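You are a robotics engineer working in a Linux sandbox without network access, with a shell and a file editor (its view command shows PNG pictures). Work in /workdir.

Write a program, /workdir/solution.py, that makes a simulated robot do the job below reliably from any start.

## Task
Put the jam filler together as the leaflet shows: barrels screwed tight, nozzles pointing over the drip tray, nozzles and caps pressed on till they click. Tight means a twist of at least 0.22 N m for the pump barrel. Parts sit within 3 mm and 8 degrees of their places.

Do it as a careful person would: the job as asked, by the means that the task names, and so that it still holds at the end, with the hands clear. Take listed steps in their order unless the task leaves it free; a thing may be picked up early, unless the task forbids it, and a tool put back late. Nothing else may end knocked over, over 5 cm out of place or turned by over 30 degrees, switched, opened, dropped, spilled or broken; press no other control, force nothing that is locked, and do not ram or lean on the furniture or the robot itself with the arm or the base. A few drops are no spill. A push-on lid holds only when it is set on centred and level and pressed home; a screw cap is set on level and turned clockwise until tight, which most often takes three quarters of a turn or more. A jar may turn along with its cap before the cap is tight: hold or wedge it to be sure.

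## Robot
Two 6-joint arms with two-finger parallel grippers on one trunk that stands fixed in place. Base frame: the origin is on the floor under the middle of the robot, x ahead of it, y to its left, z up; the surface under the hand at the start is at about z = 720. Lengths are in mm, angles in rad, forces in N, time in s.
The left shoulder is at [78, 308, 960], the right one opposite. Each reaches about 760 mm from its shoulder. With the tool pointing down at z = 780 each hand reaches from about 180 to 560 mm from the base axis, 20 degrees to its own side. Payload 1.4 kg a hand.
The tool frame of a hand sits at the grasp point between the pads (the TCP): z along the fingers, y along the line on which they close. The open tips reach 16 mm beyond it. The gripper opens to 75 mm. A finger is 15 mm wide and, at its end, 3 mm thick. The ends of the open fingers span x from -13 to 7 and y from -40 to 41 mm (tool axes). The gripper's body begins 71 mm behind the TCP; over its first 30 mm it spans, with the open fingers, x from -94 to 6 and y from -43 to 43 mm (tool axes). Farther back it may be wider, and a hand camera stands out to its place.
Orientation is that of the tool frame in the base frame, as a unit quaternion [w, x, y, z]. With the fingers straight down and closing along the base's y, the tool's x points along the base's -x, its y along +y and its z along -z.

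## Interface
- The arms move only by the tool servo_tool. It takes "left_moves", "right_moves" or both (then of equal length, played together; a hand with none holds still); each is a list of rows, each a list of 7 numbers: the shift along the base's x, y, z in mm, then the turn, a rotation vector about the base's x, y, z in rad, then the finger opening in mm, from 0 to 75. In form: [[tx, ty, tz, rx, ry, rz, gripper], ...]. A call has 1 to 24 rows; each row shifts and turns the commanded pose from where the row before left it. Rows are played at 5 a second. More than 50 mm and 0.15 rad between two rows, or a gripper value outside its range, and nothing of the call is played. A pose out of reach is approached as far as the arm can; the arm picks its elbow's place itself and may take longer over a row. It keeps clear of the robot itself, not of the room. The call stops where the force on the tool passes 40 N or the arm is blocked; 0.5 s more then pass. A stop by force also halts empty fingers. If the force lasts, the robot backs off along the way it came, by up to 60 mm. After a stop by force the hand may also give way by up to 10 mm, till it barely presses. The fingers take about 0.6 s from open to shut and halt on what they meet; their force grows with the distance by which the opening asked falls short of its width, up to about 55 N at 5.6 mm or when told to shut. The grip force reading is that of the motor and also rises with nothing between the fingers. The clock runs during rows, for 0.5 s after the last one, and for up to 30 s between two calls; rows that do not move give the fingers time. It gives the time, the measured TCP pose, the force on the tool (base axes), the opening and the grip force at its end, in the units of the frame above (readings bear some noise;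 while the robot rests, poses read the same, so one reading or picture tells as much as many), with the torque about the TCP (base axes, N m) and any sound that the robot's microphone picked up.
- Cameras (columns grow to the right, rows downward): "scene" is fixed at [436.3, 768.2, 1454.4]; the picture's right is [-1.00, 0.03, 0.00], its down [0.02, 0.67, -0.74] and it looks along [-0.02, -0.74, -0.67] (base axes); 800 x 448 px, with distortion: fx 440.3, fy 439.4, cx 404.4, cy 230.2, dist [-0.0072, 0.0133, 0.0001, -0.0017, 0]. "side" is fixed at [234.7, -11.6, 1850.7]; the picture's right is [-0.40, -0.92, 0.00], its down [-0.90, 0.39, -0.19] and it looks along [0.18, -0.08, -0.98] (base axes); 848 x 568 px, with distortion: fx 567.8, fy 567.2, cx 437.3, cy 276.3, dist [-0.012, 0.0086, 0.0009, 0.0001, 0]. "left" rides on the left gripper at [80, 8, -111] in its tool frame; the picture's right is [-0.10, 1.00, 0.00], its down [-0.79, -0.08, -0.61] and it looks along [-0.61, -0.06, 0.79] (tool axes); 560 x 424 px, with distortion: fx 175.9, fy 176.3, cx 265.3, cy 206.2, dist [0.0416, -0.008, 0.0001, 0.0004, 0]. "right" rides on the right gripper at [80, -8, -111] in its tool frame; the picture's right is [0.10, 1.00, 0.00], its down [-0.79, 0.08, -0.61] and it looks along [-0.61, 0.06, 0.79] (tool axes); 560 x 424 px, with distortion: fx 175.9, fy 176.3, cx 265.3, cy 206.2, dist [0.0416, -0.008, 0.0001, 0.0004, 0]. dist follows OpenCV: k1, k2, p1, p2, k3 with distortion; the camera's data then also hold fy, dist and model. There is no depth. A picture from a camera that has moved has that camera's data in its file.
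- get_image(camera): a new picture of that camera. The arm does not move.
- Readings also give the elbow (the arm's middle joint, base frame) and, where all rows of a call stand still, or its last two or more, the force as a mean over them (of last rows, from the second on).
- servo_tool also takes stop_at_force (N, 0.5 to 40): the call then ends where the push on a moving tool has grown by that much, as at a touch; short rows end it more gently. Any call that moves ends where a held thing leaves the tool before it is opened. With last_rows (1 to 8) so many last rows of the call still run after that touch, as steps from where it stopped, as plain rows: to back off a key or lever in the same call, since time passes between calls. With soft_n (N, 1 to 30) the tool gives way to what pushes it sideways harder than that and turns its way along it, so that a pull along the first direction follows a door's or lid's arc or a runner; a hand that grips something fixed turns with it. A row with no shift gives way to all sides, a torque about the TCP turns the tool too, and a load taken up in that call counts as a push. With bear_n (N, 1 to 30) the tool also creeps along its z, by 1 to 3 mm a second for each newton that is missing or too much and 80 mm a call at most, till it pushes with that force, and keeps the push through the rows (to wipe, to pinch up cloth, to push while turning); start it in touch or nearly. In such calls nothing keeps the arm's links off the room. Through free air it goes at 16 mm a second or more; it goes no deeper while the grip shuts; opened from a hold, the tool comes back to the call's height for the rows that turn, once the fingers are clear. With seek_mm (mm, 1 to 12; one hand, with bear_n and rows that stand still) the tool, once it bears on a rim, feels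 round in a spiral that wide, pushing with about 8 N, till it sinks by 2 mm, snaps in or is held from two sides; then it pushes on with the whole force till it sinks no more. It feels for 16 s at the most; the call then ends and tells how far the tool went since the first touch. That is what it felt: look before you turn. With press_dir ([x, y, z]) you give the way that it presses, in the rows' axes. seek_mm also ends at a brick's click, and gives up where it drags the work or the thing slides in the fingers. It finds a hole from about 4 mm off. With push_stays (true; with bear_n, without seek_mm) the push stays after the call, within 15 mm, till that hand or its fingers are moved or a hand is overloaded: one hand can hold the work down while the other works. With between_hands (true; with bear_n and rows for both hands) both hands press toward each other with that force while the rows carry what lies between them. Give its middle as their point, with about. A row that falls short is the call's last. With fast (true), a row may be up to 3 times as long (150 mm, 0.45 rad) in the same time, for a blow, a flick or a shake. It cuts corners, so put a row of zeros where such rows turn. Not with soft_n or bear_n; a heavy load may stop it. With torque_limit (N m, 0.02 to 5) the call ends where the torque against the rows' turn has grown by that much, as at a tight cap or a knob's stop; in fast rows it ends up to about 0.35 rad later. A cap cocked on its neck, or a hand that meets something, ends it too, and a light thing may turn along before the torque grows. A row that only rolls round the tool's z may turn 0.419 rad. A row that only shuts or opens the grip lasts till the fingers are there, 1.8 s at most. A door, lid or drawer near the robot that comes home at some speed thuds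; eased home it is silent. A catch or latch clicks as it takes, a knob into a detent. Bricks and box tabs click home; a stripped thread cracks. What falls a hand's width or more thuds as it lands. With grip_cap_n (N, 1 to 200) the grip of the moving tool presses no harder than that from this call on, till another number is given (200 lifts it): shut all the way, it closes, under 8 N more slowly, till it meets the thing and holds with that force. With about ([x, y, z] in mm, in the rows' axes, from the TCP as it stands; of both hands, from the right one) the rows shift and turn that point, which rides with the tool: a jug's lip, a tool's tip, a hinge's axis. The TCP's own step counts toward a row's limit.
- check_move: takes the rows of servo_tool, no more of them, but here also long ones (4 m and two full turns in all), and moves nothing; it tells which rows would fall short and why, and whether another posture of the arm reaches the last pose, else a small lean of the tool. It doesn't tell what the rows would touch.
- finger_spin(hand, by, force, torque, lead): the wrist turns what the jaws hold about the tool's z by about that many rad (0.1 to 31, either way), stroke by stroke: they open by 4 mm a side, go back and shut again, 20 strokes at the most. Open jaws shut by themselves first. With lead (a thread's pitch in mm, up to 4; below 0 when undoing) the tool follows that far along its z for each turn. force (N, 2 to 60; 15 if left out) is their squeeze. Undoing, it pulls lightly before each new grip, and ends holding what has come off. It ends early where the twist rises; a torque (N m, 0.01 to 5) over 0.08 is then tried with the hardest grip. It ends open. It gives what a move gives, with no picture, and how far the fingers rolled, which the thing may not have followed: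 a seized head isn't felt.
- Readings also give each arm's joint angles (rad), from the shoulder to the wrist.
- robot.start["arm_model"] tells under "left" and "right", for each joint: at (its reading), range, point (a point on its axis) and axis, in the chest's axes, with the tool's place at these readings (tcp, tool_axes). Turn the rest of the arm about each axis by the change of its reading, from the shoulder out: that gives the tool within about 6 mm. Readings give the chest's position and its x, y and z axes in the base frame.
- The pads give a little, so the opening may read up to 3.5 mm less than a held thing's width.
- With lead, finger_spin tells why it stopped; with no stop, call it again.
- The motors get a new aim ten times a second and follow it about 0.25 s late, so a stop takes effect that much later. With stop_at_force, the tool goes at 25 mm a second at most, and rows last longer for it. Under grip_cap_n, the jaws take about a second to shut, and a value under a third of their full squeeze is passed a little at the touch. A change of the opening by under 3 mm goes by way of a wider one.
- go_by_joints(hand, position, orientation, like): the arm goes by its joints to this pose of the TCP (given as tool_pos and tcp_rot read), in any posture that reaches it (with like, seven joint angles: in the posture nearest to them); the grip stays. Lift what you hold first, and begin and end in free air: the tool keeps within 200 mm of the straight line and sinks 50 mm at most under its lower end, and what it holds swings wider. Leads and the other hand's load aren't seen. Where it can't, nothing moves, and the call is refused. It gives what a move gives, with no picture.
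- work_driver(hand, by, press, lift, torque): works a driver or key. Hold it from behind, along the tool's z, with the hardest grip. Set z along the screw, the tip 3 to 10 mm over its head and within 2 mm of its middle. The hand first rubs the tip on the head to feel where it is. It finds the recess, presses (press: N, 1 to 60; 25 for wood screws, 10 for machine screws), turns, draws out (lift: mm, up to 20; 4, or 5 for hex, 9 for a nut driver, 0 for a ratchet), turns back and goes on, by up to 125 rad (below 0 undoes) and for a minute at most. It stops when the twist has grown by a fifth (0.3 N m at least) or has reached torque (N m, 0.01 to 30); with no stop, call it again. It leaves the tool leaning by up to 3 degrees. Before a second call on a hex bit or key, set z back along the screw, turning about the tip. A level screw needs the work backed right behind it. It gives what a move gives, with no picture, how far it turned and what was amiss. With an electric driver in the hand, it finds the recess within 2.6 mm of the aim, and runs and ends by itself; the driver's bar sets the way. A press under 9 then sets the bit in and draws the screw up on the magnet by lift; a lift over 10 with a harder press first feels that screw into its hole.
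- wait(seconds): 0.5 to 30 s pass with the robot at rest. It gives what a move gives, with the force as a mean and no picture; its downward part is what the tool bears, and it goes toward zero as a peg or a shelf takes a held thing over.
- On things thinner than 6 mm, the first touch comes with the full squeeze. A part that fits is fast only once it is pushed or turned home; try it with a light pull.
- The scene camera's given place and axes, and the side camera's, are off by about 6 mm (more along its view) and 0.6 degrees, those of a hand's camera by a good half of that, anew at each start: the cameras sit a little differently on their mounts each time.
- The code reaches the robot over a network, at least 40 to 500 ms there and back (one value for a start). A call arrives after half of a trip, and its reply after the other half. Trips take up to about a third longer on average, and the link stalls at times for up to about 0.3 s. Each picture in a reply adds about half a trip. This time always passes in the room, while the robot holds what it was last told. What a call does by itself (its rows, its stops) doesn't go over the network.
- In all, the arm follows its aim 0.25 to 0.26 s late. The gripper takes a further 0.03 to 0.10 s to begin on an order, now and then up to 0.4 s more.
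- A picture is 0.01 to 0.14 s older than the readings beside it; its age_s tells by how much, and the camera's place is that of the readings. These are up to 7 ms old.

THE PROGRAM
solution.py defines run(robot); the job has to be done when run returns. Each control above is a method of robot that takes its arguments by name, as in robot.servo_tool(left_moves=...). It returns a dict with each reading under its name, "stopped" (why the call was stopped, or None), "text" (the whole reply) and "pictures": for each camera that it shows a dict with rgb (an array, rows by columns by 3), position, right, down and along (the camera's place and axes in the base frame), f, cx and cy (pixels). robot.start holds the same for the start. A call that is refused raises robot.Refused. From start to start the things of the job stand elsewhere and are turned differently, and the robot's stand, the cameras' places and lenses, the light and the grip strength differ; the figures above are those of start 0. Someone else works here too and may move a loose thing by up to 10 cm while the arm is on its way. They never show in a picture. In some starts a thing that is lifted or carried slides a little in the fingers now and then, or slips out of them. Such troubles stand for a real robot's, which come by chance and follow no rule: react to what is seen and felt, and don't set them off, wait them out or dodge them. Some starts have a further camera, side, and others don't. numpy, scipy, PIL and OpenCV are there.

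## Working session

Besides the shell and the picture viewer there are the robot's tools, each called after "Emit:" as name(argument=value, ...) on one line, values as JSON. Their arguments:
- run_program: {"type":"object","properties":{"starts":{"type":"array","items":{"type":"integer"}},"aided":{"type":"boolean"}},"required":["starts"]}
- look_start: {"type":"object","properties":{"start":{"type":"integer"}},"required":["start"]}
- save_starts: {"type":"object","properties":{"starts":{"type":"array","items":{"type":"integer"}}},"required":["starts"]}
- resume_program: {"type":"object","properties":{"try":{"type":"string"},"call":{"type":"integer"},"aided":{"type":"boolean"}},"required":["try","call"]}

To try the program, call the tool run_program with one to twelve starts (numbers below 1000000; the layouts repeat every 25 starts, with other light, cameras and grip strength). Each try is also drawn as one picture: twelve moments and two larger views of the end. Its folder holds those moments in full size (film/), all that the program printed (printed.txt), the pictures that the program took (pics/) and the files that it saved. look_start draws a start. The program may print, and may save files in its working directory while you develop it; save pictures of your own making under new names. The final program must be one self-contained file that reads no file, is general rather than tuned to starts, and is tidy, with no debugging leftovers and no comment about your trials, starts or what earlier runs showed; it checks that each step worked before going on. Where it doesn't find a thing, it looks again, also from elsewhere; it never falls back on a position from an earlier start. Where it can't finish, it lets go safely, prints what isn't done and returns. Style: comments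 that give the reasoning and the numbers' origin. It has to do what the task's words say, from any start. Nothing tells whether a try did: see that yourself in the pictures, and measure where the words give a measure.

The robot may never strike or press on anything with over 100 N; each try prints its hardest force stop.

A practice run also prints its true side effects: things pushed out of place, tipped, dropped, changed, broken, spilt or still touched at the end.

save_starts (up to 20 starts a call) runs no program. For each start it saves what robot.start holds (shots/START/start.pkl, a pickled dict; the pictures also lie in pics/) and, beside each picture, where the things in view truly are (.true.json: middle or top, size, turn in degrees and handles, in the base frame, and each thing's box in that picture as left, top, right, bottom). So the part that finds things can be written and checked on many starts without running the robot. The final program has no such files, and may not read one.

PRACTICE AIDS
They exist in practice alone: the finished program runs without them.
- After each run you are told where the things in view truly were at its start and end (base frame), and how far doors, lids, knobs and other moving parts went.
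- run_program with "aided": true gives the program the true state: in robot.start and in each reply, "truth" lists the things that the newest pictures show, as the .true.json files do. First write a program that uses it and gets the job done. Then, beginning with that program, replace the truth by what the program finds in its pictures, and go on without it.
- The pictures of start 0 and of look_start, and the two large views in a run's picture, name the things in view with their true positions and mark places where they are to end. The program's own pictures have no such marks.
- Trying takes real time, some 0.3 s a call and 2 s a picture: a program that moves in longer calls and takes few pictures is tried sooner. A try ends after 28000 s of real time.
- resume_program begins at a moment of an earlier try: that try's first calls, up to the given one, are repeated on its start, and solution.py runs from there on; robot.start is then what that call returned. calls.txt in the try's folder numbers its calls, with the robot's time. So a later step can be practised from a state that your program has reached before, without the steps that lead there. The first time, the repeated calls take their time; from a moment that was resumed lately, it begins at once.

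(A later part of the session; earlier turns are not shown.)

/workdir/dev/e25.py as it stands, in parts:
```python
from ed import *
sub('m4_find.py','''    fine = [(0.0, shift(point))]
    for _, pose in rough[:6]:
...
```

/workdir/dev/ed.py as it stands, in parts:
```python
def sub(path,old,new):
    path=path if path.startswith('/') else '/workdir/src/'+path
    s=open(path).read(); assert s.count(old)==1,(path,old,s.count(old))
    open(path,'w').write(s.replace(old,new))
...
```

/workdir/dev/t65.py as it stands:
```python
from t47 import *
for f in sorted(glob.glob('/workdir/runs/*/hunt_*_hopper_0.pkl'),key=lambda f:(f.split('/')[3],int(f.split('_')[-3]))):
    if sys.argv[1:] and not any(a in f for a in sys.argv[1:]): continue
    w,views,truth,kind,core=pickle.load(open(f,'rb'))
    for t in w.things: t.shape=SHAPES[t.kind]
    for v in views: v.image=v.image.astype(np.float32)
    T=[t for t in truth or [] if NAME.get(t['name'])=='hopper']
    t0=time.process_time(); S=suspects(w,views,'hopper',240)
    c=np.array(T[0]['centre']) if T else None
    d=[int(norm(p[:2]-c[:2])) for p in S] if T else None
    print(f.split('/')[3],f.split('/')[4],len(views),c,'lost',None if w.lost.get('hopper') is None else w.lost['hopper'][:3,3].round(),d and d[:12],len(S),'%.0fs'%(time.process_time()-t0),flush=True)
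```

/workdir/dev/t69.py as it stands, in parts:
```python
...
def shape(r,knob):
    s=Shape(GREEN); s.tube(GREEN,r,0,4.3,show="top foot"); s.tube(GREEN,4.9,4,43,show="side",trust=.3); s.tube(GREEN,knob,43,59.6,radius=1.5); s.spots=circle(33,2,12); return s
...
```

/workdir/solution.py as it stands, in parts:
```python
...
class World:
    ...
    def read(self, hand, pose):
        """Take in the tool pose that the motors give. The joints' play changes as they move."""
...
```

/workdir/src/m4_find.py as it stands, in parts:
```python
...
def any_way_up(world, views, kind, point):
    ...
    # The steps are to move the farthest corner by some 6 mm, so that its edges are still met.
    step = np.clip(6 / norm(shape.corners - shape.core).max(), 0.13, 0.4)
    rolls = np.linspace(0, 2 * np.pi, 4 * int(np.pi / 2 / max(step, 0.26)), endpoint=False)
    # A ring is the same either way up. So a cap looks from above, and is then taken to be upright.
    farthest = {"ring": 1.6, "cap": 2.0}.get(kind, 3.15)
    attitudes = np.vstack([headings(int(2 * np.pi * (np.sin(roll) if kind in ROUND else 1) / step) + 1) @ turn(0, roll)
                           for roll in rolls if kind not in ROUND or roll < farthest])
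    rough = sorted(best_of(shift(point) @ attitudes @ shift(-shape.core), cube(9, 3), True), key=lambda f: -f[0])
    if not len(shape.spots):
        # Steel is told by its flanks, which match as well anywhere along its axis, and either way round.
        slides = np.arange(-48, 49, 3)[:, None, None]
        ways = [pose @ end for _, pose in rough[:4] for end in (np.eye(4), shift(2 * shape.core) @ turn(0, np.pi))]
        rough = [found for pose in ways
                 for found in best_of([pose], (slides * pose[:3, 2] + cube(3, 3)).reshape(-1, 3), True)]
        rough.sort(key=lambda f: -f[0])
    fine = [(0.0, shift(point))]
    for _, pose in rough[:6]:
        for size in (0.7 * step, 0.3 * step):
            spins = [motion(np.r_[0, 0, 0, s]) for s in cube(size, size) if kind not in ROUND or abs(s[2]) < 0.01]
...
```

```bash
cd /workdir/dev; export OMP_NUM_THREADS=1 OPENBLAS_NUM_THREADS=1; cat > e26.py <<'E'
from ed import *
sub('m4_find.py','''    if not len(shape.spots):
        # Steel is told by its flanks, which match as well anywhere along its axis, and either way round.
''','''    if kind == "hopper":
        # It is told by its long flanks, which match nearly as well anywhere along its axis, and either way round.
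''')
E
python e26.py; (timeout 280 python t65.py 031_ 033_ 034_ 035_ > /tmp/b0 &  timeout 280 python t65.py 036_start40 036_start41 036_start423/hunt_49 036_start423/hunt_129 > /tmp/b1; wait); cat /tmp/b0 /tmp/b1
```

```text
031_start238 hunt_701_hopper_0.pkl 4 [ 499. -317.  773.] lost [ 581. -317.  771.] [7, 32, 34, 32, 65, 208, 7, 258, 29, 86, 78, 24] 33 38s
031_start246 hunt_692_hopper_0.pkl 4 [ 534. -166.  773.] lost [629. -63. 827.] [76, 181, 10, 23, 13, 47, 32, 69, 221, 42, 77, 19] 34 37s
031_start246 hunt_713_hopper_0.pkl 4 [ 534. -166.  773.] lost [436.  16. 720.] [224, 10, 188, 34, 207, 265, 171, 51, 315, 298, 279, 68] 33 32s
031_start246 hunt_747_hopper_0.pkl 4 [ 570. -178.  775.] lost [ 603. -173.  944.] [37, 13, 21, 49, 25, 26, 3, 28, 200, 37, 48, 230] 31 35s
031_start246 hunt_795_hopper_0.pkl 4 [ 574. -176.  775.] lost [ 550. -231.  808.] [12, 25, 45, 27, 26, 26, 8, 32, 12, 55, 213, 51] 32 32s
033_start242 hunt_761_hopper_0.pkl 4 [593. -60. 774.] lost [ 530. -100.  836.] [8, 37, 50, 186, 18, 89, 205, 26, 24, 34, 199, 240] 31 31s
033_start242 hunt_809_hopper_0.pkl 4 [348. 348. 766.] lost [335. 283. 767.] [2, 202, 237, 206, 80, 101, 215, 102, 241, 192, 258, 212] 32 28s
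036_start401 hunt_52_hopper_0.pkl 4 [ 607. -125.  824.] lost [596. -60. 825.] [176, 192, 173, 230, 183, 208, 373, 168, 263, 234, 236, 321] 33 40s
036_start401 hunt_86_hopper_0.pkl 18 [ 607. -125.  824.] lost [596. -60. 825.] [190, 102, 232, 193, 211, 172, 211, 201, 227, 133, 119, 171] 31 48s
036_start401 hunt_117_hopper_0.pkl 4 [ 607. -125.  824.] lost [596. -60. 825.] [176, 209, 246, 173, 374, 214, 216, 192, 231, 142, 212, 253] 31 31s
036_start401 hunt_150_hopper_0.pkl 18 [ 607. -125.  824.] lost [596. -60. 825.] [199, 186, 204, 183, 230, 218, 218, 233, 100, 212, 212, 251] 29 39s
036_start401 hunt_181_hopper_0.pkl 4 [ 607. -125.  824.] lost [596. -60. 825.] [197, 88, 99, 215, 208, 219, 142, 185, 176, 207, 231, 125] 35 39s
```

```bash
cd /workdir/dev; export OMP_NUM_THREADS=1 OPENBLAS_NUM_THREADS=1; (timeout 100 python t65.py 036_start423/hunt_49 036_start406 > /tmp/b0 &  timeout 100 python t65.py 036_start409 036_start419 > /tmp/b1; wait); cat /tmp/b0 /tmp/b1; python build.py /workdir/built037.py; python lint.py /workdir/built037.py | grep -v "unused local"; awk 'length>120' /workdir/built037.py; diff /workdir/built035.py /workdir/built037.py
```

```text
036_start406 hunt_53_hopper_0.pkl 4 [634. -15. 771.] lost [559. 126. 829.] [41, 6, 152, 365, 341, 100, 320, 133, 25, 367, 15, 302] 30 30s
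036_start423 hunt_49_hopper_0.pkl 4 [ 664. -172.  767.] lost [527.   5. 814.] [189, 11, 212, 175, 365, 388, 110, 174, 387, 355, 336, 392] 38 24s
036_start409 hunt_54_hopper_0.pkl 4 [633.  16. 767.] lost [539.  53. 834.] [4, 57, 280, 298, 300, 289, 272, 286, 129, 277, 30, 147] 34 31s
036_start419 hunt_56_hopper_0.pkl 4 [622.   3. 766.] lost [551. -44. 823.] [2, 39, 86, 140, 173, 243, 263, 57, 245, 259, 272, 71] 32 24s
2554 lines; longest 120
unused globals ['run']
unused methods [] unused attrs []
unknown []
413c413
<     s.tube(GREEN, 40.3, 0, 4.3, show="top foot")
---
>     s.tube(GREEN, 39.7, 0, 4.3, show="top foot")
415c415
<     s.tube(GREEN, 8.4, 43, 59.6, radius=1.5)
---
>     s.tube(GREEN, 8, 43, 59.6, radius=1.5)
473c473
< RESTING = {**LYING, "hopper": [np.pi / 2, 0.92]}    # a fallen hopper may also rest on its cone, though barely
---
> RESTING = {**LYING, "hopper": [np.pi / 2, 0.95]}    # a fallen hopper may also rest on its cone, though barely
1177c1177
<     Those are drawn some 12 mm too large."""
---
>     Those are drawn up to 25 mm too large."""
1179c1179
<     return gaps(world, points[:, None], np.array([girth]), [t for t in world.things if t.kind == "room"]) > -12
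---
>     return gaps(world, points[:, None], np.array([girth]), [t for t in world.things if t.kind == "room"]) > -25
1208a1209,1215
>     if kind == "hopper":
>         # It is told by its long flanks, which match nearly as well anywhere along its axis, and either way round.
>         slides = np.arange(-48, 49, 3)[:, None, None]
>         ways = [pose @ end for _, pose in rough[:4] for end in (np.eye(4), shift(2 * shape.core) @ turn(0, np.pi))]
>         rough = [found for pose in ways
>                  for found in best_of([pose], (slides * pose[:3, 2] + cube(3, 3)).reshape(-1, 3), True)]
>         rough.sort(key=lambda f: -f[0])
1219c1226
< def suspects(world, views, kind):
---
> def suspects(world, views, kind, reach):
1221c1228
<     was lost; if it hasn't been seen yet, it still stands on the table."""
---
>     was lost, and fallen steel is only sought within reach of there. If it hasn't been seen yet, it still stands."""
1229c1236
<             area = np.clip(around(lost, 240), np.repeat(REACHABLE[::2], 2), np.repeat(REACHABLE[1::2], 2))
---
>             area = np.clip(around(lost, reach), np.repeat(REACHABLE[::2], 2), np.repeat(REACHABLE[1::2], 2))
1797c1804
<     middle = SHAPES[kind].ball[0]
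---
>     middle, doubt = SHAPES[kind].ball[0], 0.06 if kind == "hopper" else 0.2     # the larger, the better its lean shows
1800c1807
<         if abs(lean_of(pose) - roll) < 0.2 and norm(apply(rest, middle) - apply(pose, middle)) < 4:
---
>         if abs(lean_of(pose) - roll) < doubt and norm(apply(rest, middle) - apply(pose, middle)) < 4:
1935c1942,1943
<         found = sorted(suspects(world, views, kind), key=stale)
---
>         in_vain = sum(not there for _, there in self.hunted[kind])
>         found = sorted(suspects(world, views, kind, 240 + 60 * in_vain), key=stale)
2193a2202,2203
>             if lean_of(world.pose(part)) > 0.2:     # then it lies otherwise than was thought, or has rolled
>                 world.forget(part)
2287c2297
<         back off and aim anew."""
---
>         back off and aim anew. Returns the command's trim."""
2321c2331
<                 return
---
>                 return trim
2327c2337
<                 return
---
>                 return trim
2332c2342
<     def centre(self, step, part, twin):
---
>     def centre(self, step, part, twin, trim):
2335c2345
<         trim, place = np.zeros(6), self.place(step, step.free + 2)
---
>         world, hand, place = self.world, self.hand, self.place(step, step.free + 2)
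2337,2340c2347,2355
<         for _ in range(3):
<             aim = self.world.pose(self.sight.base) @ place @ twin @ inv(part.pose)
<             trim = self.arms.home_in(self.hand, aim, [part.pose[:3, 3]], 0.8, trim)
<             self.sight.check_hold(self.hand, part)
---
>         if step.kind != "hopper":
>             # The camera sees these flat parts nearly edge-on, and takes them for 1.5 mm farther off than they are.
>             away = (place - inv(world.pose(self.sight.base)) @ world.tool(hand) @ world.mount[hand])[:2, 3]
>             place[:2, 3] += 1.5 * away / norm(away)
>         trim = trim * (0.6, 0.6, 0, 1, 1, 1)        # lower down the arm trails its command less
>         for _ in range(5):
>             aim = world.pose(self.sight.base) @ place @ twin @ inv(part.pose)
>             trim = self.arms.home_in(hand, aim, [part.pose[:3, 3]], 0.8, trim)
>             self.sight.check_hold(hand, part)
2388c2403
<         self.insert(step, part, twin)
---
>         trim = self.insert(step, part, twin)
2390c2405
<             self.centre(step, part, twin)
---
>             self.centre(step, part, twin, trim)
```

```bash
cd /workdir; cp built037.py solution.py; cp -r src src037; python -c "import ast;ast.parse(open('solution.py').read())"
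```

```text
(no output)
```

Emit:
run_program(starts=[2012,2013,2014,2015,2016,2017,2018,2019,2020,2021,2022,2023], aided=false)

```text
start 2012: the program ran to its end; ended at 1280 s after 781 calls; force stops 0; side effects: none; picture: runs/037_start2012/film.png
truly, at the start (base frame, mm): drip tray middle [359.0, -162.0, 729.0], turned -94.0 degrees; pump valve middle [598.0, 349.0, 730.0], turned -34.0 degrees; seal ring middle [420.0, 286.0, 724.0], turned -79.0 degrees; piston middle [671.0, 200.0, 769.0], turned 83.0 degrees; pump valve middle [684.0, 254.0, 730.0], turned -56.0 degrees; seal ring middle [637.0, 421.0, 724.0], turned 50.0 degrees; piston middle [687.0, 46.0, 769.0], turned 163.0 degrees; push bar middle [337.0, 135.0, 732.0], turned -78.0 degrees; jam hopper middle [651.0, -134.0, 787.0], turned -87.0 degrees; follower plate middle [453.0, -110.0, 750.0], turned -88.0 degrees; hopper lid middle [456.0, 509.0, 736.0], turned -137.0 degrees; pump barrel middle [550.0, 280.0, 755.0], turned 175.0 degrees; piston cap middle [350.0, 295.0, 731.0], turned 59.0 degrees; filling nozzle middle [547.0, -83.0, 747.0], turned -87.0 degrees; pump barrel middle [458.0, 386.0, 755.0], turned 110.0 degrees; piston cap middle [430.0, -204.0, 731.0], turned -35.0 degrees
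truly, at the end (base frame, mm): drip tray middle [425.0, 100.0, 740.0], turned -90.0 degrees; pump valve middle [514.0, 159.0, 775.0], turned -56.0 degrees; seal ring middle [516.0, 159.0, 769.0], turned -94.0 degrees; piston middle [514.0, 160.0, 836.0], turned 67.0 degrees; pump valve middle [515.0, 40.0, 775.0], turned -54.0 degrees; seal ring middle [514.0, 40.0, 769.0], turned 19.0 degrees; piston middle [515.0, 40.0, 836.0], turned 171.0 degrees; push bar middle [516.0, 100.0, 874.0], turned -89.0 degrees; jam hopper middle [588.0, 99.0, 824.0], turned -89.0 degrees; follower plate middle [586.0, 100.0, 841.0], turned -66.0 degrees; hopper lid middle [587.0, 99.0, 891.0], turned 171.0 degrees; pump barrel middle [515.0, 160.0, 808.0], turned 130.0 degrees; piston cap middle [514.0, 160.0, 881.0], turned 44.0 degrees; filling nozzle middle [448.0, 78.0, 784.0], turned -90.0 degrees; pump barrel middle [515.0, 40.0, 808.0], turned 58.0 degrees; piston cap middle [515.0, 40.0, 881.0], turned -13.0 degrees

start 2013: the program ran to its end; ended at 1008 s after 726 calls; force stops 0; side effects: none; picture: runs/037_start2013/film.png
truly, at the start (base frame, mm): drip tray middle [317.0, -274.0, 729.0], turned -53.0 degrees; pump valve middle [432.0, 66.0, 730.0], turned 125.0 degrees; seal ring middle [316.0, 132.0, 724.0], turned -151.0 degrees; piston middle [621.0, -186.0, 769.0], turned 154.0 degrees; pump valve middle [551.0, 122.0, 730.0], turned -4.0 degrees; seal ring middle [626.0, 61.0, 724.0], turned -85.0 degrees; piston middle [554.0, 184.0, 769.0], turned 10.0 degrees; push bar middle [301.0, -73.0, 732.0], turned -98.0 degrees; jam hopper middle [580.0, -320.0, 787.0], turned -90.0 degrees; follower plate middle [377.0, -464.0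, 750.0], turned -17.0 degrees; hopper lid middle [447.0, 251.0, 736.0], turned 169.0 degrees; pump barrel middle [287.0, 209.0, 755.0], turned -85.0 degrees; piston cap middle [514.0, 61.0, 731.0], turned 112.0 degrees; filling nozzle middle [478.0, -265.0, 747.0], turned -90.0 degrees; pump barrel middle [602.0, 308.0, 755.0], turned 176.0 degrees; piston cap middle [409.0, -271.0, 731.0], turned 165.0 degrees
truly, at the end (base frame, mm): drip tray middle [375.0, -99.0, 740.0], turned -90.0 degrees; pump valve middle [465.0, -41.0, 775.0], turned 110.0 degrees; seal ring middle [466.0, -41.0, 769.0], turned -159.0 degrees; piston middle [465.0, -160.0, 836.0], turned 162.0 degrees; pump valve middle [465.0, -160.0, 775.0], turned -34.0 degrees; seal ring middle [465.0, -160.0, 769.0], turned -107.0 degrees; piston middle [465.0, -40.0, 836.0], turned -20.0 degrees; push bar middle [465.0, -100.0, 874.0], turned -90.0 degrees; jam hopper middle [538.0, -100.0, 824.0], turned -68.0 degrees; follower plate middle [538.0, -100.0, 841.0], turned 29.0 degrees; hopper lid middle [537.0, -99.0, 891.0], turned 140.0 degrees; pump barrel middle [465.0, -160.0, 808.0], turned -151.0 degrees; piston cap middle [465.0, -160.0, 881.0], turned 88.0 degrees; filling nozzle middle [398.0, -122.0, 784.0], turned -90.0 degrees; pump barrel middle [465.0, -40.0, 808.0], turned 109.0 degrees; piston cap middle [465.0, -40.0, 881.0], turned 180.0 degrees

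start 2014: the program ran to its end; ended at 1085 s after 728 calls; force stops 0; side effects: none; picture: runs/037_start2014/film.png
truly, at the start (base frame, mm): drip tray middle [449.0, -236.0, 729.0], turned -15.0 degrees; pump valve middle [458.0, 354.0, 730.0], turned -165.0 degrees; seal ring middle [310.0, 482.0, 724.0], turned 24.0 degrees; piston middle [635.0, 133.0, 769.0], turned -94.0 degrees; pump valve middle [296.0, 240.0, 730.0], turned -79.0 degrees; seal ring middle [402.0, 362.0, 724.0], turned -96.0 degrees; piston middle [637.0, 260.0, 769.0], turned -62.0 degrees; push bar middle [298.0, 121.0, 732.0], turned -77.0 degrees; jam hopper middle [601.0, -81.0, 787.0], turned -83.0 degrees; follower plate middle [371.0, -77.0, 750.0], turned -85.0 degrees; hopper lid middle [550.0, 604.0, 736.0], turned 176.0 degrees; pump barrel middle [349.0, 295.0, 755.0], turned 179.0 degrees; piston cap middle [457.0, 494.0, 731.0], turned -14.0 degrees; filling nozzle middle [493.0, -39.0, 747.0], turned -83.0 degrees; pump barrel middle [587.0, 452.0, 755.0], turned 136.0 degrees; piston cap middle [357.0, 6.0, 731.0], turned -171.0 degrees
truly, at the end (base frame, mm): drip tray middle [377.0, 151.0, 740.0], turned -90.0 degrees; pump valve middle [465.0, 209.0, 775.0], turned 174.0 degrees; seal ring middle [465.0, 210.0, 769.0], turned -22.0 degrees; piston middle [465.0, 89.0, 836.0], turned -107.0 degrees; pump valve middle [464.0, 90.0, 775.0], turned -72.0 degrees; seal ring middle [464.0, 90.0, 769.0], turned -142.0 degrees; piston middle [465.0, 209.0, 836.0], turned -63.0 degrees; push bar middle [465.0, 149.0, 874.0], turned -90.0 degrees; jam hopper middle [538.0, 149.0, 824.0], turned -63.0 degrees; follower plate middle [537.0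, 150.0, 841.0], turned -55.0 degrees; hopper lid middle [537.0, 149.0, 891.0], turned 123.0 degrees; pump barrel middle [465.0, 210.0, 808.0], turned 143.0 degrees; piston cap middle [465.0, 89.0, 881.0], turned -66.0 degrees; filling nozzle middle [398.0, 172.0, 784.0], turned -90.0 degrees; pump barrel middle [465.0, 90.0, 808.0], turned 84.0 degrees; piston cap middle [465.0, 209.0, 881.0], turned -141.0 degrees

start 2015: the program ran to its end; ended at 1094 s after 795 calls; force stops 0; side effects: none; picture: runs/037_start2015/film.png
truly, at the start (base frame, mm): drip tray middle [331.0, -120.0, 729.0], turned -64.0 degrees; pump valve middle [641.0, 201.0, 730.0], turned -88.0 degrees; seal ring middle [343.0, 471.0, 724.0], turned -50.0 degrees; piston middle [512.0, 256.0, 769.0], turned 70.0 degrees; pump valve middle [306.0, 335.0, 730.0], turned -73.0 degrees; seal ring middle [393.0, 245.0, 724.0], turned -159.0 degrees; piston middle [592.0, 358.0, 769.0], turned -120.0 degrees; push bar middle [272.0, 158.0, 732.0], turned 78.0 degrees; jam hopper middle [580.0, -120.0, 787.0], turned -90.0 degrees; follower plate middle [495.0, -310.0, 750.0], turned 73.0 degrees; hopper lid middle [458.0, 529.0, 736.0], turned 23.0 degrees; pump barrel middle [392.0, 325.0, 755.0], turned 92.0 degrees; piston cap middle [514.0, 435.0, 731.0], turned -111.0 degrees; filling nozzle middle [478.0, -65.0, 747.0], turned -90.0 degrees; pump barrel middle [483.0, 342.0, 755.0], turned -102.0 degrees; piston cap middle [310.0, -20.0, 731.0], turned 87.0 degrees
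truly, at the end (base frame, mm): drip tray middle [376.0, 100.0, 740.0], turned -90.0 degrees; pump valve middle [465.0, 39.0, 775.0], turned -118.0 degrees; seal ring middle [465.0, 160.0, 769.0], turned -102.0 degrees; piston middle [464.0, 160.0, 836.0], turned 32.0 degrees; pump valve middle [466.0, 160.0, 775.0], turned -171.0 degrees; seal ring middle [465.0, 41.0, 769.0], turned -138.0 degrees; piston middle [464.0, 41.0, 836.0], turned -157.0 degrees; push bar middle [464.0, 100.0, 874.0], turned 89.0 degrees; jam hopper middle [538.0, 101.0, 824.0], turned -76.0 degrees; follower plate middle [540.0, 99.0, 841.0], turned 110.0 degrees; hopper lid middle [538.0, 100.0, 891.0], turned -30.0 degrees; pump barrel middle [465.0, 40.0, 808.0], turned 24.0 degrees; piston cap middle [464.0, 41.0, 881.0], turned -133.0 degrees; filling nozzle middle [398.0, 122.0, 784.0], turned -91.0 degrees; pump barrel middle [465.0, 160.0, 808.0], turned -174.0 degrees; piston cap middle [464.0, 160.0, 881.0], turned 133.0 degrees
tray: the tray isn't where it was
tray: the tray doesn't sit in its place

start 2016: the program ran to its end; ended at 1473 s after 843 calls; force stops 0; side effects: none; picture: runs/037_start2016/film.png
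truly, at the start (base frame, mm): drip tray middle [320.0, -268.0, 729.0], turned 118.0 degrees; pump valve middle [313.0, 363.0, 730.0], turned 146.0 degrees; seal ring middle [492.0, 236.0, 724.0], turned 121.0 degrees; piston middle [510.0, 313.0, 769.0], turned -106.0 degrees; pump valve middle [273.0, 240.0, 730.0], turned -102.0 degrees; seal ring middle [389.0, 287.0, 724.0], turned -98.0 degrees; piston middle [324.0, 297.0, 769.0], turned -34.0 degrees; push bar middle [284.0, 49.0, 732.0], turned -82.0 degrees; jam hopper middle [600.0, -165.0, 787.0], turned -84.0 degrees; follower plate middle [353.0, -136.0, 750.0], turned 36.0 degrees; hopper lid middle [410.0, 393.0, 736.0], turned -90.0 degrees; pump barrel middle [415.0, 489.0, 755.0], turned 56.0 degrees; piston cap middle [353.0, 214.0, 731.0], turned -69.0 degrees; filling nozzle middle [493.0, -122.0, 747.0], turned -84.0 degrees; pump barrel middle [619.0, 285.0, 755.0], turned 122.0 degrees; piston cap middle [407.0, -342.0, 731.0], turned 12.0 degrees
truly, at the end (base frame, mm): drip tray middle [376.0, 51.0, 740.0], turned 90.0 degrees; pump valve middle [464.0, 110.0, 775.0], turned 108.0 degrees; seal ring middle [465.0, -9.0, 769.0], turned 91.0 degrees; piston middle [465.0, -10.0, 836.0], turned -129.0 degrees; pump valve middle [464.0, -11.0, 775.0], turned -87.0 degrees; seal ring middle [465.0, 109.0, 769.0], turned -121.0 degrees; piston middle [465.0, 109.0, 836.0], turned -72.0 degrees; push bar middle [466.0, 50.0, 874.0], turned -90.0 degrees; jam hopper middle [537.0, 50.0, 824.0], turned -73.0 degrees; follower plate middle [538.0, 49.0, 841.0], turned 59.0 degrees; hopper lid middle [538.0, 49.0, 891.0], turned -127.0 degrees; pump barrel middle [465.0, 110.0, 808.0],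 turned -2.0 degrees; piston cap middle [465.0, 109.0, 881.0], turned -76.0 degrees; filling nozzle middle [398.0, 73.0, 784.0], turned -92.0 degrees; pump barrel middle [465.0, -10.0, 808.0], turned 58.0 degrees; piston cap middle [465.0, -10.0, 881.0], turned 72.0 degrees
barrel: the barrel isn't where it was
cap: the hopper isn't where it was

start 2017: the program ran to its end; ended at 2238 s after 1385 calls; force stops 0; side effects: none; picture: runs/037_start2017/film.png
truly, at the start (base frame, mm): drip tray middle [380.0, -115.0, 729.0], turned -80.0 degrees; pump valve middle [361.0, -15.0, 730.0], turned 171.0 degrees; seal ring middle [677.0, 449.0, 724.0], turned 133.0 degrees; piston middle [665.0, 219.0, 769.0], turned 103.0 degrees; pump valve middle [661.0, 281.0, 730.0], turned -27.0 degrees; seal ring middle [388.0, 361.0, 724.0], turned -58.0 degrees; piston middle [399.0, 253.0, 769.0], turned -45.0 degrees; push bar middle [362.0, 107.0, 732.0], turned 89.0 degrees; jam hopper middle [636.0, -118.0, 787.0], turned -85.0 degrees; follower plate middle [417.0, -276.0, 750.0], turned -155.0 degrees; hopper lid middle [457.0, 464.0, 736.0], turned -83.0 degrees; pump barrel middle [545.0, 336.0, 755.0], turned -166.0 degrees; piston cap middle [313.0, 150.0, 731.0], turned -164.0 degrees; filling nozzle middle [530.0, -72.0, 747.0], turned -85.0 degrees; pump barrel middle [362.0, 500.0, 755.0], turned 86.0 degrees; piston cap middle [453.0, -94.0, 731.0], turned 58.0 degrees
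truly, at the end (base frame, mm): drip tray middle [426.0, 101.0, 740.0], turned -90.0 degrees; seal ring middle [514.0, 41.0, 769.0], turned 95.0 degrees; piston middle [514.0, 40.0, 836.0], turned 98.0 degrees; pump valve middle [515.0, 39.0, 775.0], turned -57.0 degrees; seal ring middle [514.0, 160.0, 769.0], turned -65.0 degrees; piston middle [515.0, 160.0, 836.0], turned -47.0 degrees; push bar middle [514.0, 99.0, 874.0], turned -90.0 degrees; jam hopper middle [588.0, 100.0, 824.0], turned -67.0 degrees; follower plate middle [589.0, 101.0, 841.0], turned -132.0 degrees; hopper lid middle [588.0, 100.0, 891.0], turned -128.0 degrees; pump barrel middle [515.0, 160.0, 808.0], turned 172.0 degrees; piston cap middle [515.0, 160.0, 882.0], turned -163.0 degrees; filling nozzle middle [448.0, 78.0, 784.0], turned -90.0 degrees; pump barrel middle [515.0, 40.0, 808.0], turned 11.0 degrees; piston cap middle [514.0, 40.0, 881.0], turned 136.0 degrees; filling nozzle middle [448.0, 122.0, 784.0], turned -90.0 degrees
tray: the tray isn't where it was
bar: the bar slipped out of the fingers
bar: the bar isn't where it was
bar: the bar isn't where it was
bar: the bar isn't where it was
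bar: the left hand met something
bar: the bar doesn't go in
bar: the bar doesn't go in
cap: the cap doesn't sit in its place

start 2018: the program ran to its end; ended at 1354 s after 843 calls; force stops 0; side effects: filler knob1 on the floor; filler bar is still touched; picture: runs/037_start2018/film.png
truly, at the start (base frame, mm): drip tray middle [287.0, -248.0, 729.0], turned -90.0 degrees; pump valve middle [417.0, 145.0, 730.0], turned 179.0 degrees; seal ring middle [290.0, 242.0, 724.0], turned -76.0 degrees; piston middle [635.0, -8.0, 769.0], turned 133.0 degrees; pump valve middle [366.0, 294.0, 730.0], turned 83.0 degrees; seal ring middle [684.0, 227.0, 724.0], turned 168.0 degrees; piston middle [571.0, 404.0, 769.0], turned -123.0 degrees; push bar middle [294.0, 8.0, 732.0], turned -91.0 degrees; jam hopper middle [592.0, -256.0, 787.0], turned -100.0 degrees; follower plate middle [406.0, -214.0, 750.0], turned -86.0 degrees; hopper lid middle [438.0, 394.0, 736.0], turned 109.0 degrees; pump barrel middle [489.0, 188.0, 755.0], turned -9.0 degrees; piston cap middle [608.0, 157.0, 731.0], turned 144.0 degrees; filling nozzle middle [502.0, -184.0, 747.0], turned -100.0 degrees; pump barrel middle [407.0, 221.0, 755.0], turned 157.0 degrees; piston cap middle [299.0, -124.0, 731.0], turned -21.0 degrees
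truly, at the end (base frame, mm): drip tray middle [377.0, 1.0, 740.0], turned -91.0 degrees; pump valve middle [466.0, 59.0, 775.0], turned 170.0 degrees; seal ring middle [465.0, 61.0, 769.0], turned -46.0 degrees; piston middle [458.0, -61.0, 838.0], turned 130.0 degrees; pump valve middle [465.0, -60.0, 775.0], turned 37.0 degrees; seal ring middle [465.0, -59.0, 769.0], turned 152.0 degrees; piston middle [460.0, 60.0, 837.0], turned -165.0 degrees; push bar middle [168.0, 391.0, 962.0], turned -179.0 degrees; jam hopper middle [592.0, -256.0, 787.0], turned -100.0 degrees; follower plate middle [406.0, -214.0, 750.0], turned -86.0 degrees; hopper lid middle [438.0, 394.0, 736.0], turned 109.0 degrees; pump barrel middle [465.0, 60.0, 808.0], turned -83.0 degrees; piston cap middle [201.0, 397.0, 991.0], turned 44.0 degrees; filling nozzle middle [398.0, -22.0, 784.0], turned -90.0 degrees; pump barrel middle [465.0, -60.0, 808.0], turned 100.0 degrees; piston cap middle [463.0, -421.0, 11.0], turned 114.0 degrees
cap: the cap slipped out of the fingers
cap: the cap isn't where it was
cap: the cap isn't where it was
cap: the cap wasn't gripped as meant
cap: the cap can't be set in as it is held
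cap: there is no room to put the cap down
cap: the cap can't be set in as it is held
cap: there is no room to put the cap down
cap: the cap can't be set in as it is held
Not done: cap, hopper, follower, lid

start 2019: the program ran to its end; ended at 1103 s after 741 calls; force stops 0; side effects: none; picture: runs/037_start2019/film.png
truly, at the start (base frame, mm): drip tray middle [473.0, -378.0, 729.0], turned 20.0 degrees; pump valve middle [373.0, -147.0, 730.0], turned 78.0 degrees; seal ring middle [331.0, 155.0, 724.0], turned 106.0 degrees; piston middle [595.0, 230.0, 769.0], turned 6.0 degrees; pump valve middle [625.0, 60.0, 730.0], turned 26.0 degrees; seal ring middle [418.0, 187.0, 724.0], turned -85.0 degrees; piston middle [292.0, 257.0, 769.0], turned -63.0 degrees; push bar middle [284.0, -54.0, 732.0], turned 111.0 degrees; jam hopper middle [594.0, -208.0, 787.0], turned -91.0 degrees; follower plate middle [336.0, -236.0, 750.0], turned -70.0 degrees; hopper lid middle [543.0, 431.0, 736.0], turned -16.0 degrees; pump barrel middle [515.0, 208.0, 755.0], turned 40.0 degrees; piston cap middle [416.0, 432.0, 731.0], turned 109.0 degrees; filling nozzle middle [494.0, -151.0, 747.0], turned -91.0 degrees; pump barrel middle [396.0, 311.0, 755.0], turned 3.0 degrees; piston cap middle [343.0, -321.0, 731.0], turned 36.0 degrees
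truly, at the end (base frame, mm): drip tray middle [375.0, -1.0, 740.0], turned 90.0 degrees; pump valve middle [465.0, 61.0, 775.0], turned 100.0 degrees; seal ring middle [464.0, 60.0, 769.0], turned 106.0 degrees; piston middle [465.0, -60.0, 836.0], turned -32.0 degrees; pump valve middle [464.0, -59.0, 775.0], turned 11.0 degrees; seal ring middle [464.0, -59.0, 769.0], turned -122.0 degrees; piston middle [466.0, 60.0, 836.0], turned -48.0 degrees; push bar middle [466.0, 1.0, 874.0], turned 90.0 degrees; jam hopper middle [539.0, 0.0, 824.0], turned -91.0 degrees; follower plate middle [541.0, 2.0, 841.0], turned -63.0 degrees; hopper lid middle [538.0, 1.0, 891.0], turned -60.0 degrees; pump barrel middle [465.0, 60.0, 808.0], turned 12.0 degrees; piston cap middle [466.0, 60.0, 881.0], turned 64.0 degrees; filling nozzle middle [398.0, -22.0, 784.0], turned -90.0 degrees; pump barrel middle [465.0, -60.0, 808.0], turned -49.0 degrees; piston cap middle [465.0, -60.0, 881.0], turned 66.0 degrees

start 2020: the program ran to its end; ended at 1655 s after 976 calls; force stops 0; side effects: none; picture: runs/037_start2020/film.png
truly, at the start (base frame, mm): drip tray middle [352.0, -220.0, 729.0], turned -94.0 degrees; pump valve middle [676.0, 3.0, 730.0], turned -127.0 degrees; seal ring middle [483.0, 187.0, 724.0], turned 90.0 degrees; piston middle [679.0, 209.0, 769.0], turned -65.0 degrees; pump valve middle [422.0, 201.0, 730.0], turned 74.0 degrees; seal ring middle [481.0, 280.0, 724.0], turned -157.0 degrees; piston middle [581.0, 307.0, 769.0], turned 39.0 degrees; push bar middle [356.0, 42.0, 732.0], turned -89.0 degrees; jam hopper middle [642.0, -253.0, 787.0], turned -97.0 degrees; follower plate middle [445.0, -166.0, 750.0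], turned -89.0 degrees; hopper lid middle [410.0, 432.0, 736.0], turned 130.0 degrees; pump barrel middle [586.0, 213.0, 755.0], turned -170.0 degrees; piston cap middle [362.0, -68.0, 731.0], turned -16.0 degrees; filling nozzle middle [548.0, -185.0, 747.0], turned -97.0 degrees; pump barrel middle [691.0, 338.0, 755.0], turned -108.0 degrees; piston cap middle [358.0, -111.0, 731.0], turned -98.0 degrees
truly, at the end (base frame, mm): drip tray middle [425.0, 0.0, 740.0], turned -90.0 degrees; pump valve middle [516.0, -61.0, 775.0], turned -122.0 degrees; seal ring middle [516.0, -61.0, 769.0], turned 68.0 degrees; piston middle [516.0, 61.0, 836.0], turned -88.0 degrees; pump valve middle [515.0, 60.0, 775.0], turned 36.0 degrees; seal ring middle [516.0, 60.0, 769.0], turned 173.0 degrees; piston middle [516.0, -60.0, 836.0], turned -1.0 degrees; push bar middle [516.0, 0.0, 874.0], turned -90.0 degrees; jam hopper middle [588.0, 0.0, 824.0], turned -72.0 degrees; follower plate middle [586.0, 0.0, 841.0], turned -76.0 degrees; hopper lid middle [588.0, 0.0, 891.0], turned 77.0 degrees; pump barrel middle [515.0, 60.0, 808.0], turned 160.0 degrees; piston cap middle [516.0, -60.0, 881.0], turned -9.0 degrees; filling nozzle middle [448.0, -22.0, 784.0], turned -90.0 degrees; pump barrel middle [515.0, -60.0, 808.0], turned -151.0 degrees; piston cap middle [516.0, 61.0, 881.0], turned -75.0 degrees
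valve: the valve doesn't go in
piston: the piston slipped out of the fingers
follower: the follower slipped out of the fingers

start 2021: the program ran to its end; ended at 1177 s after 858 calls; force stops 0; side effects: none; picture: runs/037_start2021/film.png
truly, at the start (base frame, mm): drip tray middle [361.0, -173.0, 729.0], turned -77.0 degrees; pump valve middle [652.0, 441.0, 730.0], turned 122.0 degrees; seal ring middle [419.0, 199.0, 724.0], turned 109.0 degrees; piston middle [680.0, 333.0, 769.0], turned 90.0 degrees; pump valve middle [677.0, 167.0, 730.0], turned -145.0 degrees; seal ring middle [491.0, 335.0, 724.0], turned -40.0 degrees; piston middle [589.0, 351.0, 769.0], turned 154.0 degrees; push bar middle [334.0, 98.0, 732.0], turned -88.0 degrees; jam hopper middle [634.0, -181.0, 787.0], turned -94.0 degrees; follower plate middle [376.0, -317.0, 750.0], turned 174.0 degrees; hopper lid middle [380.0, 307.0, 736.0], turned -82.0 degrees; pump barrel middle [574.0, 259.0, 755.0], turned -76.0 degrees; piston cap middle [349.0, 219.0, 731.0], turned 176.0 degrees; filling nozzle middle [536.0, -118.0, 747.0], turned -94.0 degrees; pump barrel middle [548.0, 537.0, 755.0], turned -129.0 degrees; piston cap middle [440.0, -156.0, 731.0], turned -13.0 degrees
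truly, at the end (base frame, mm): drip tray middle [427.0, 51.0, 740.0], turned -90.0 degrees; pump valve middle [514.0, 109.0, 775.0], turned 84.0 degrees; seal ring middle [514.0, -9.0, 769.0], turned 74.0 degrees; piston middle [515.0, -10.0, 836.0], turned 58.0 degrees; pump valve middle [514.0, -11.0, 775.0], turned -168.0 degrees; seal ring middle [515.0, 111.0, 769.0], turned -62.0 degrees; piston middle [514.0, 110.0, 836.0], turned 140.0 degrees; push bar middle [515.0, 50.0, 874.0], turned -90.0 degrees; jam hopper middle [588.0, 50.0, 824.0], turned -78.0 degrees; follower plate middle [586.0, 50.0, 841.0], turned -156.0 degrees; hopper lid middle [587.0, 50.0, 891.0], turned -104.0 degrees; pump barrel middle [515.0, 110.0, 808.0], turned -105.0 degrees; piston cap middle [515.0, -10.0, 881.0], turned -166.0 degrees; filling nozzle middle [448.0, 28.0, 784.0], turned -90.0 degrees; pump barrel middle [515.0, -10.0, 808.0], turned 163.0 degrees; piston cap middle [514.0, 110.0, 881.0], turned 17.0 degrees
ring: the ring isn't where it was
cap: the cap slipped out of the fingers
lid: the lid slipped out of the fingers

start 2022: the program ran to its end; ended at 1207 s after 816 calls; force stops 0; side effects: none; picture: runs/037_start2022/film.png
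truly, at the start (base frame, mm): drip tray middle [407.0, -192.0, 729.0], turned -101.0 degrees; pump valve middle [515.0, 332.0, 730.0], turned -92.0 degrees; seal ring middle [451.0, 359.0, 724.0], turned -74.0 degrees; piston middle [732.0, 210.0, 769.0], turned -175.0 degrees; pump valve middle [451.0, 432.0, 730.0], turned -35.0 degrees; seal ring middle [370.0, 258.0, 724.0], turned -127.0 degrees; piston middle [564.0, 256.0, 769.0], turned -67.0 degrees; push bar middle [376.0, 70.0, 732.0], turned 96.0 degrees; jam hopper middle [679.0, -160.0, 787.0], turned -95.0 degrees; follower plate middle [511.0, -313.0, 750.0], turned 74.0 degrees; hopper lid middle [612.0, 421.0, 736.0], turned 22.0 degrees; pump barrel middle [648.0, 262.0, 755.0], turned -55.0 degrees; piston cap middle [440.0, 246.0, 731.0], turned -81.0 degrees; filling nozzle middle [583.0, -97.0, 747.0], turned -95.0 degrees; pump barrel middle [745.0, 378.0, 755.0], turned -131.0 degrees; piston cap middle [385.0, -80.0, 731.0], turned -2.0 degrees
truly, at the end (base frame, mm): drip tray middle [475.0, 49.0, 740.0], turned -90.0 degrees; pump valve middle [565.0, -11.0, 775.0], turned -130.0 degrees; seal ring middle [563.0, -10.0, 769.0], turned -111.0 degrees; piston middle [565.0, -10.0, 836.0], turned 170.0 degrees; pump valve middle [564.0, 110.0, 775.0], turned -78.0 degrees; seal ring middle [564.0, 110.0, 769.0], turned -142.0 degrees; piston middle [565.0, 110.0, 836.0], turned -60.0 degrees; push bar middle [565.0, 50.0, 874.0], turned 90.0 degrees; jam hopper middle [637.0, 51.0, 824.0], turned -76.0 degrees; follower plate middle [635.0, 50.0, 841.0], turned 104.0 degrees; hopper lid middle [637.0, 50.0, 891.0], turned -15.0 degrees; pump barrel middle [564.0, 110.0, 808.0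], turned -86.0 degrees; piston cap middle [565.0, 110.0, 881.0], turned -97.0 degrees; filling nozzle middle [498.0, 28.0, 784.0], turned -90.0 degrees; pump barrel middle [564.0, -10.0, 808.0], turned -175.0 degrees; piston cap middle [565.0, -10.0, 881.0], turned -10.0 degrees

start 2023: the program ran to its end; ended at 1024 s after 770 calls; force stops 0; side effects: none; picture: runs/037_start2023/film.png
truly, at the start (base frame, mm): drip tray middle [312.0, -208.0, 729.0], turned -91.0 degrees; pump valve middle [358.0, 203.0, 730.0], turned 137.0 degrees; seal ring middle [580.0, 190.0, 724.0], turned -179.0 degrees; piston middle [506.0, 146.0, 769.0], turned -164.0 degrees; pump valve middle [648.0, 209.0, 730.0], turned -89.0 degrees; seal ring middle [297.0, 164.0, 724.0], turned -178.0 degrees; piston middle [647.0, 64.0, 769.0], turned 166.0 degrees; push bar middle [283.0, 34.0, 732.0], turned -89.0 degrees; jam hopper middle [601.0, -261.0, 787.0], turned -95.0 degrees; follower plate middle [398.0, -185.0, 750.0], turned -95.0 degrees; hopper lid middle [392.0, 421.0, 736.0], turned -166.0 degrees; pump barrel middle [293.0, 243.0, 755.0], turned -25.0 degrees; piston cap middle [630.0, -85.0, 731.0], turned -64.0 degrees; filling nozzle middle [504.0, -198.0, 747.0], turned -95.0 degrees; pump barrel middle [602.0, 332.0, 755.0], turned -97.0 degrees; piston cap middle [371.0, -363.0, 731.0], turned 114.0 degrees
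truly, at the end (base frame, mm): drip tray middle [376.0, 1.0, 740.0], turned -90.0 degrees; pump valve middle [465.0, 60.0, 775.0], turned 122.0 degrees; seal ring middle [464.0, -59.0, 769.0], turned 150.0 degrees; piston middle [465.0, 60.0, 836.0], turned 165.0 degrees; pump valve middle [464.0, -60.0, 775.0], turned -126.0 degrees; seal ring middle [464.0, 61.0, 769.0], turned 152.0 degrees; piston middle [465.0, -60.0, 836.0], turned 143.0 degrees; push bar middle [464.0, -1.0, 874.0], turned -90.0 degrees; jam hopper middle [539.0, 0.0, 824.0], turned -63.0 degrees; follower plate middle [538.0, 0.0, 841.0], turned -79.0 degrees; hopper lid middle [538.0, 0.0, 891.0], turned 135.0 degrees; pump barrel middle [465.0, 60.0, 808.0], turned -83.0 degrees; piston cap middle [465.0, -60.0, 881.0], turned -64.0 degrees; filling nozzle middle [398.0, -22.0, 784.0], turned -90.0 degrees; pump barrel middle [465.0, -60.0, 808.0], turned -157.0 degrees; piston cap middle [465.0, 60.0, 881.0], turned 166.0 degrees
```

View /workdir/runs/037_start2018/film.png

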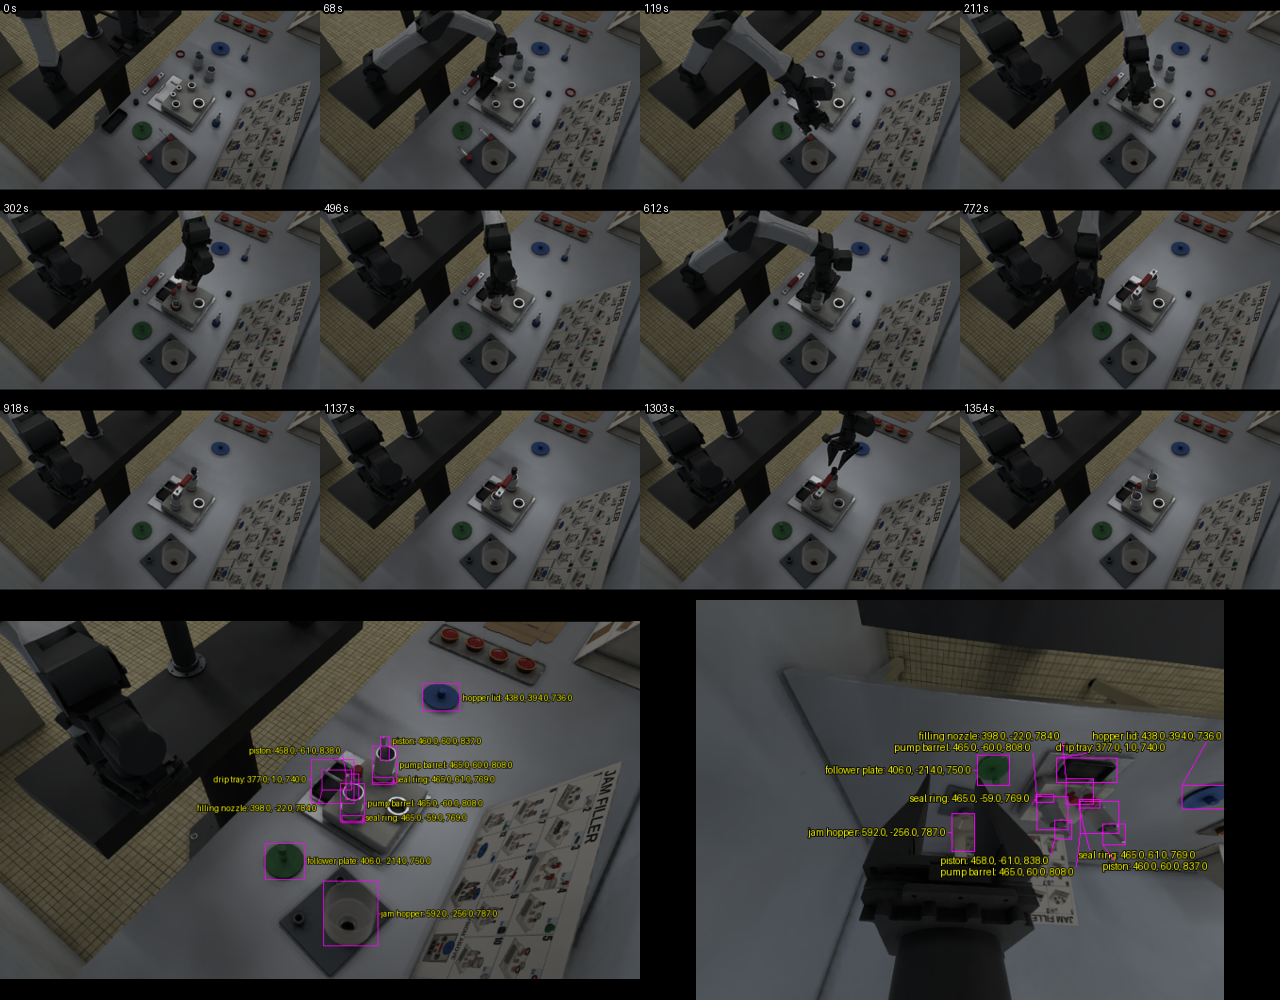

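```bash
cd /workdir/runs/037_start2018; ls; wc -l calls.txt; grep -n -i "left the tool\|thud\|snap\|click" calls.txt | cut -c1-220 | tail; cat ../../dev/calls.py | head -30; cat ../../dev/sheet.py; sed -n 1,5p calls.txt | cut -c1-250
```

```text
calls.txt
film
film.png
pics
printed.txt
solution.py
843 calls.txt
import pickle,sys,glob,numpy as np
def load(run):
    f=open(glob.glob(f'/workdir/runs/{run}*')[0]+'/calls.pkl','rb'); L=[]
    try:
        while 1: L.append(pickle.load(f))
    except Exception: pass
    return L
if __name__=='__main__':
    L=load(sys.argv[1])
    for i in range(int(sys.argv[2]),int(sys.argv[3]) if len(sys.argv)>3 else (0 if int(sys.argv[2])<0 else len(L))):
        n,k,r=L[i]; h='left' if 'left_moves' in k or k.get('hand')=='left' else 'right'
        if n=='get_image': print(i,n,k['camera']); continue
        m=np.array(k.get(h+'_moves',[[0]*7]))
        print(i,n[:5],h[0],len(m),m[:,:6].sum(0).round(1),m[-1,6],{a:b for a,b in k.items() if 'moves' not in a and n=='servo_tool'},'t',r['time_s'],r[h+'_tool_pos'],'F',r[h+'_ft_force'],'M',r[h+'_torque'],'w',r[h+'_width'],r[h+'_grasp_force'],(r['stopped'] or '')[:110],r.get('heard',''))
import sys,cv2,numpy as np,glob
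d,a,b=sys.argv[1],int(sys.argv[2]),int(sys.argv[3]); cols=int(sys.argv[4]) if len(sys.argv)>4 else 4
fs=sorted([f for f in glob.glob(f'/workdir/runs/{d}/pics/*.png') if a<=int(f.split('/')[-1].split('_')[0])<=b and 'scene' not in f],key=lambda f:int(f.split('/')[-1].split('_')[0]))
ims=[]
for f in fs:
    im=cv2.imread(f); im=np.clip(im*(110/im.mean()),0,255).astype(np.uint8); w=1400//cols; im=cv2.resize(im,(w,w*424//560),interpolation=cv2.INTER_AREA); cv2.putText(im,f.split('/')[-1],(3,14),0,.5,(0,255,255),1); ims.append(im)
while len(ims)%cols: ims.append(ims[0]*0)
cv2.imwrite('/tmp/a.png',np.vstack([np.hstack(ims[i:i+cols]) for i in range(0,len(ims),cols)]))
1 2.2 s servo_tool
2 5.1 s servo_tool
3 5.2 s get_image
4 10.6 s servo_tool
5 10.6 s get_image
```

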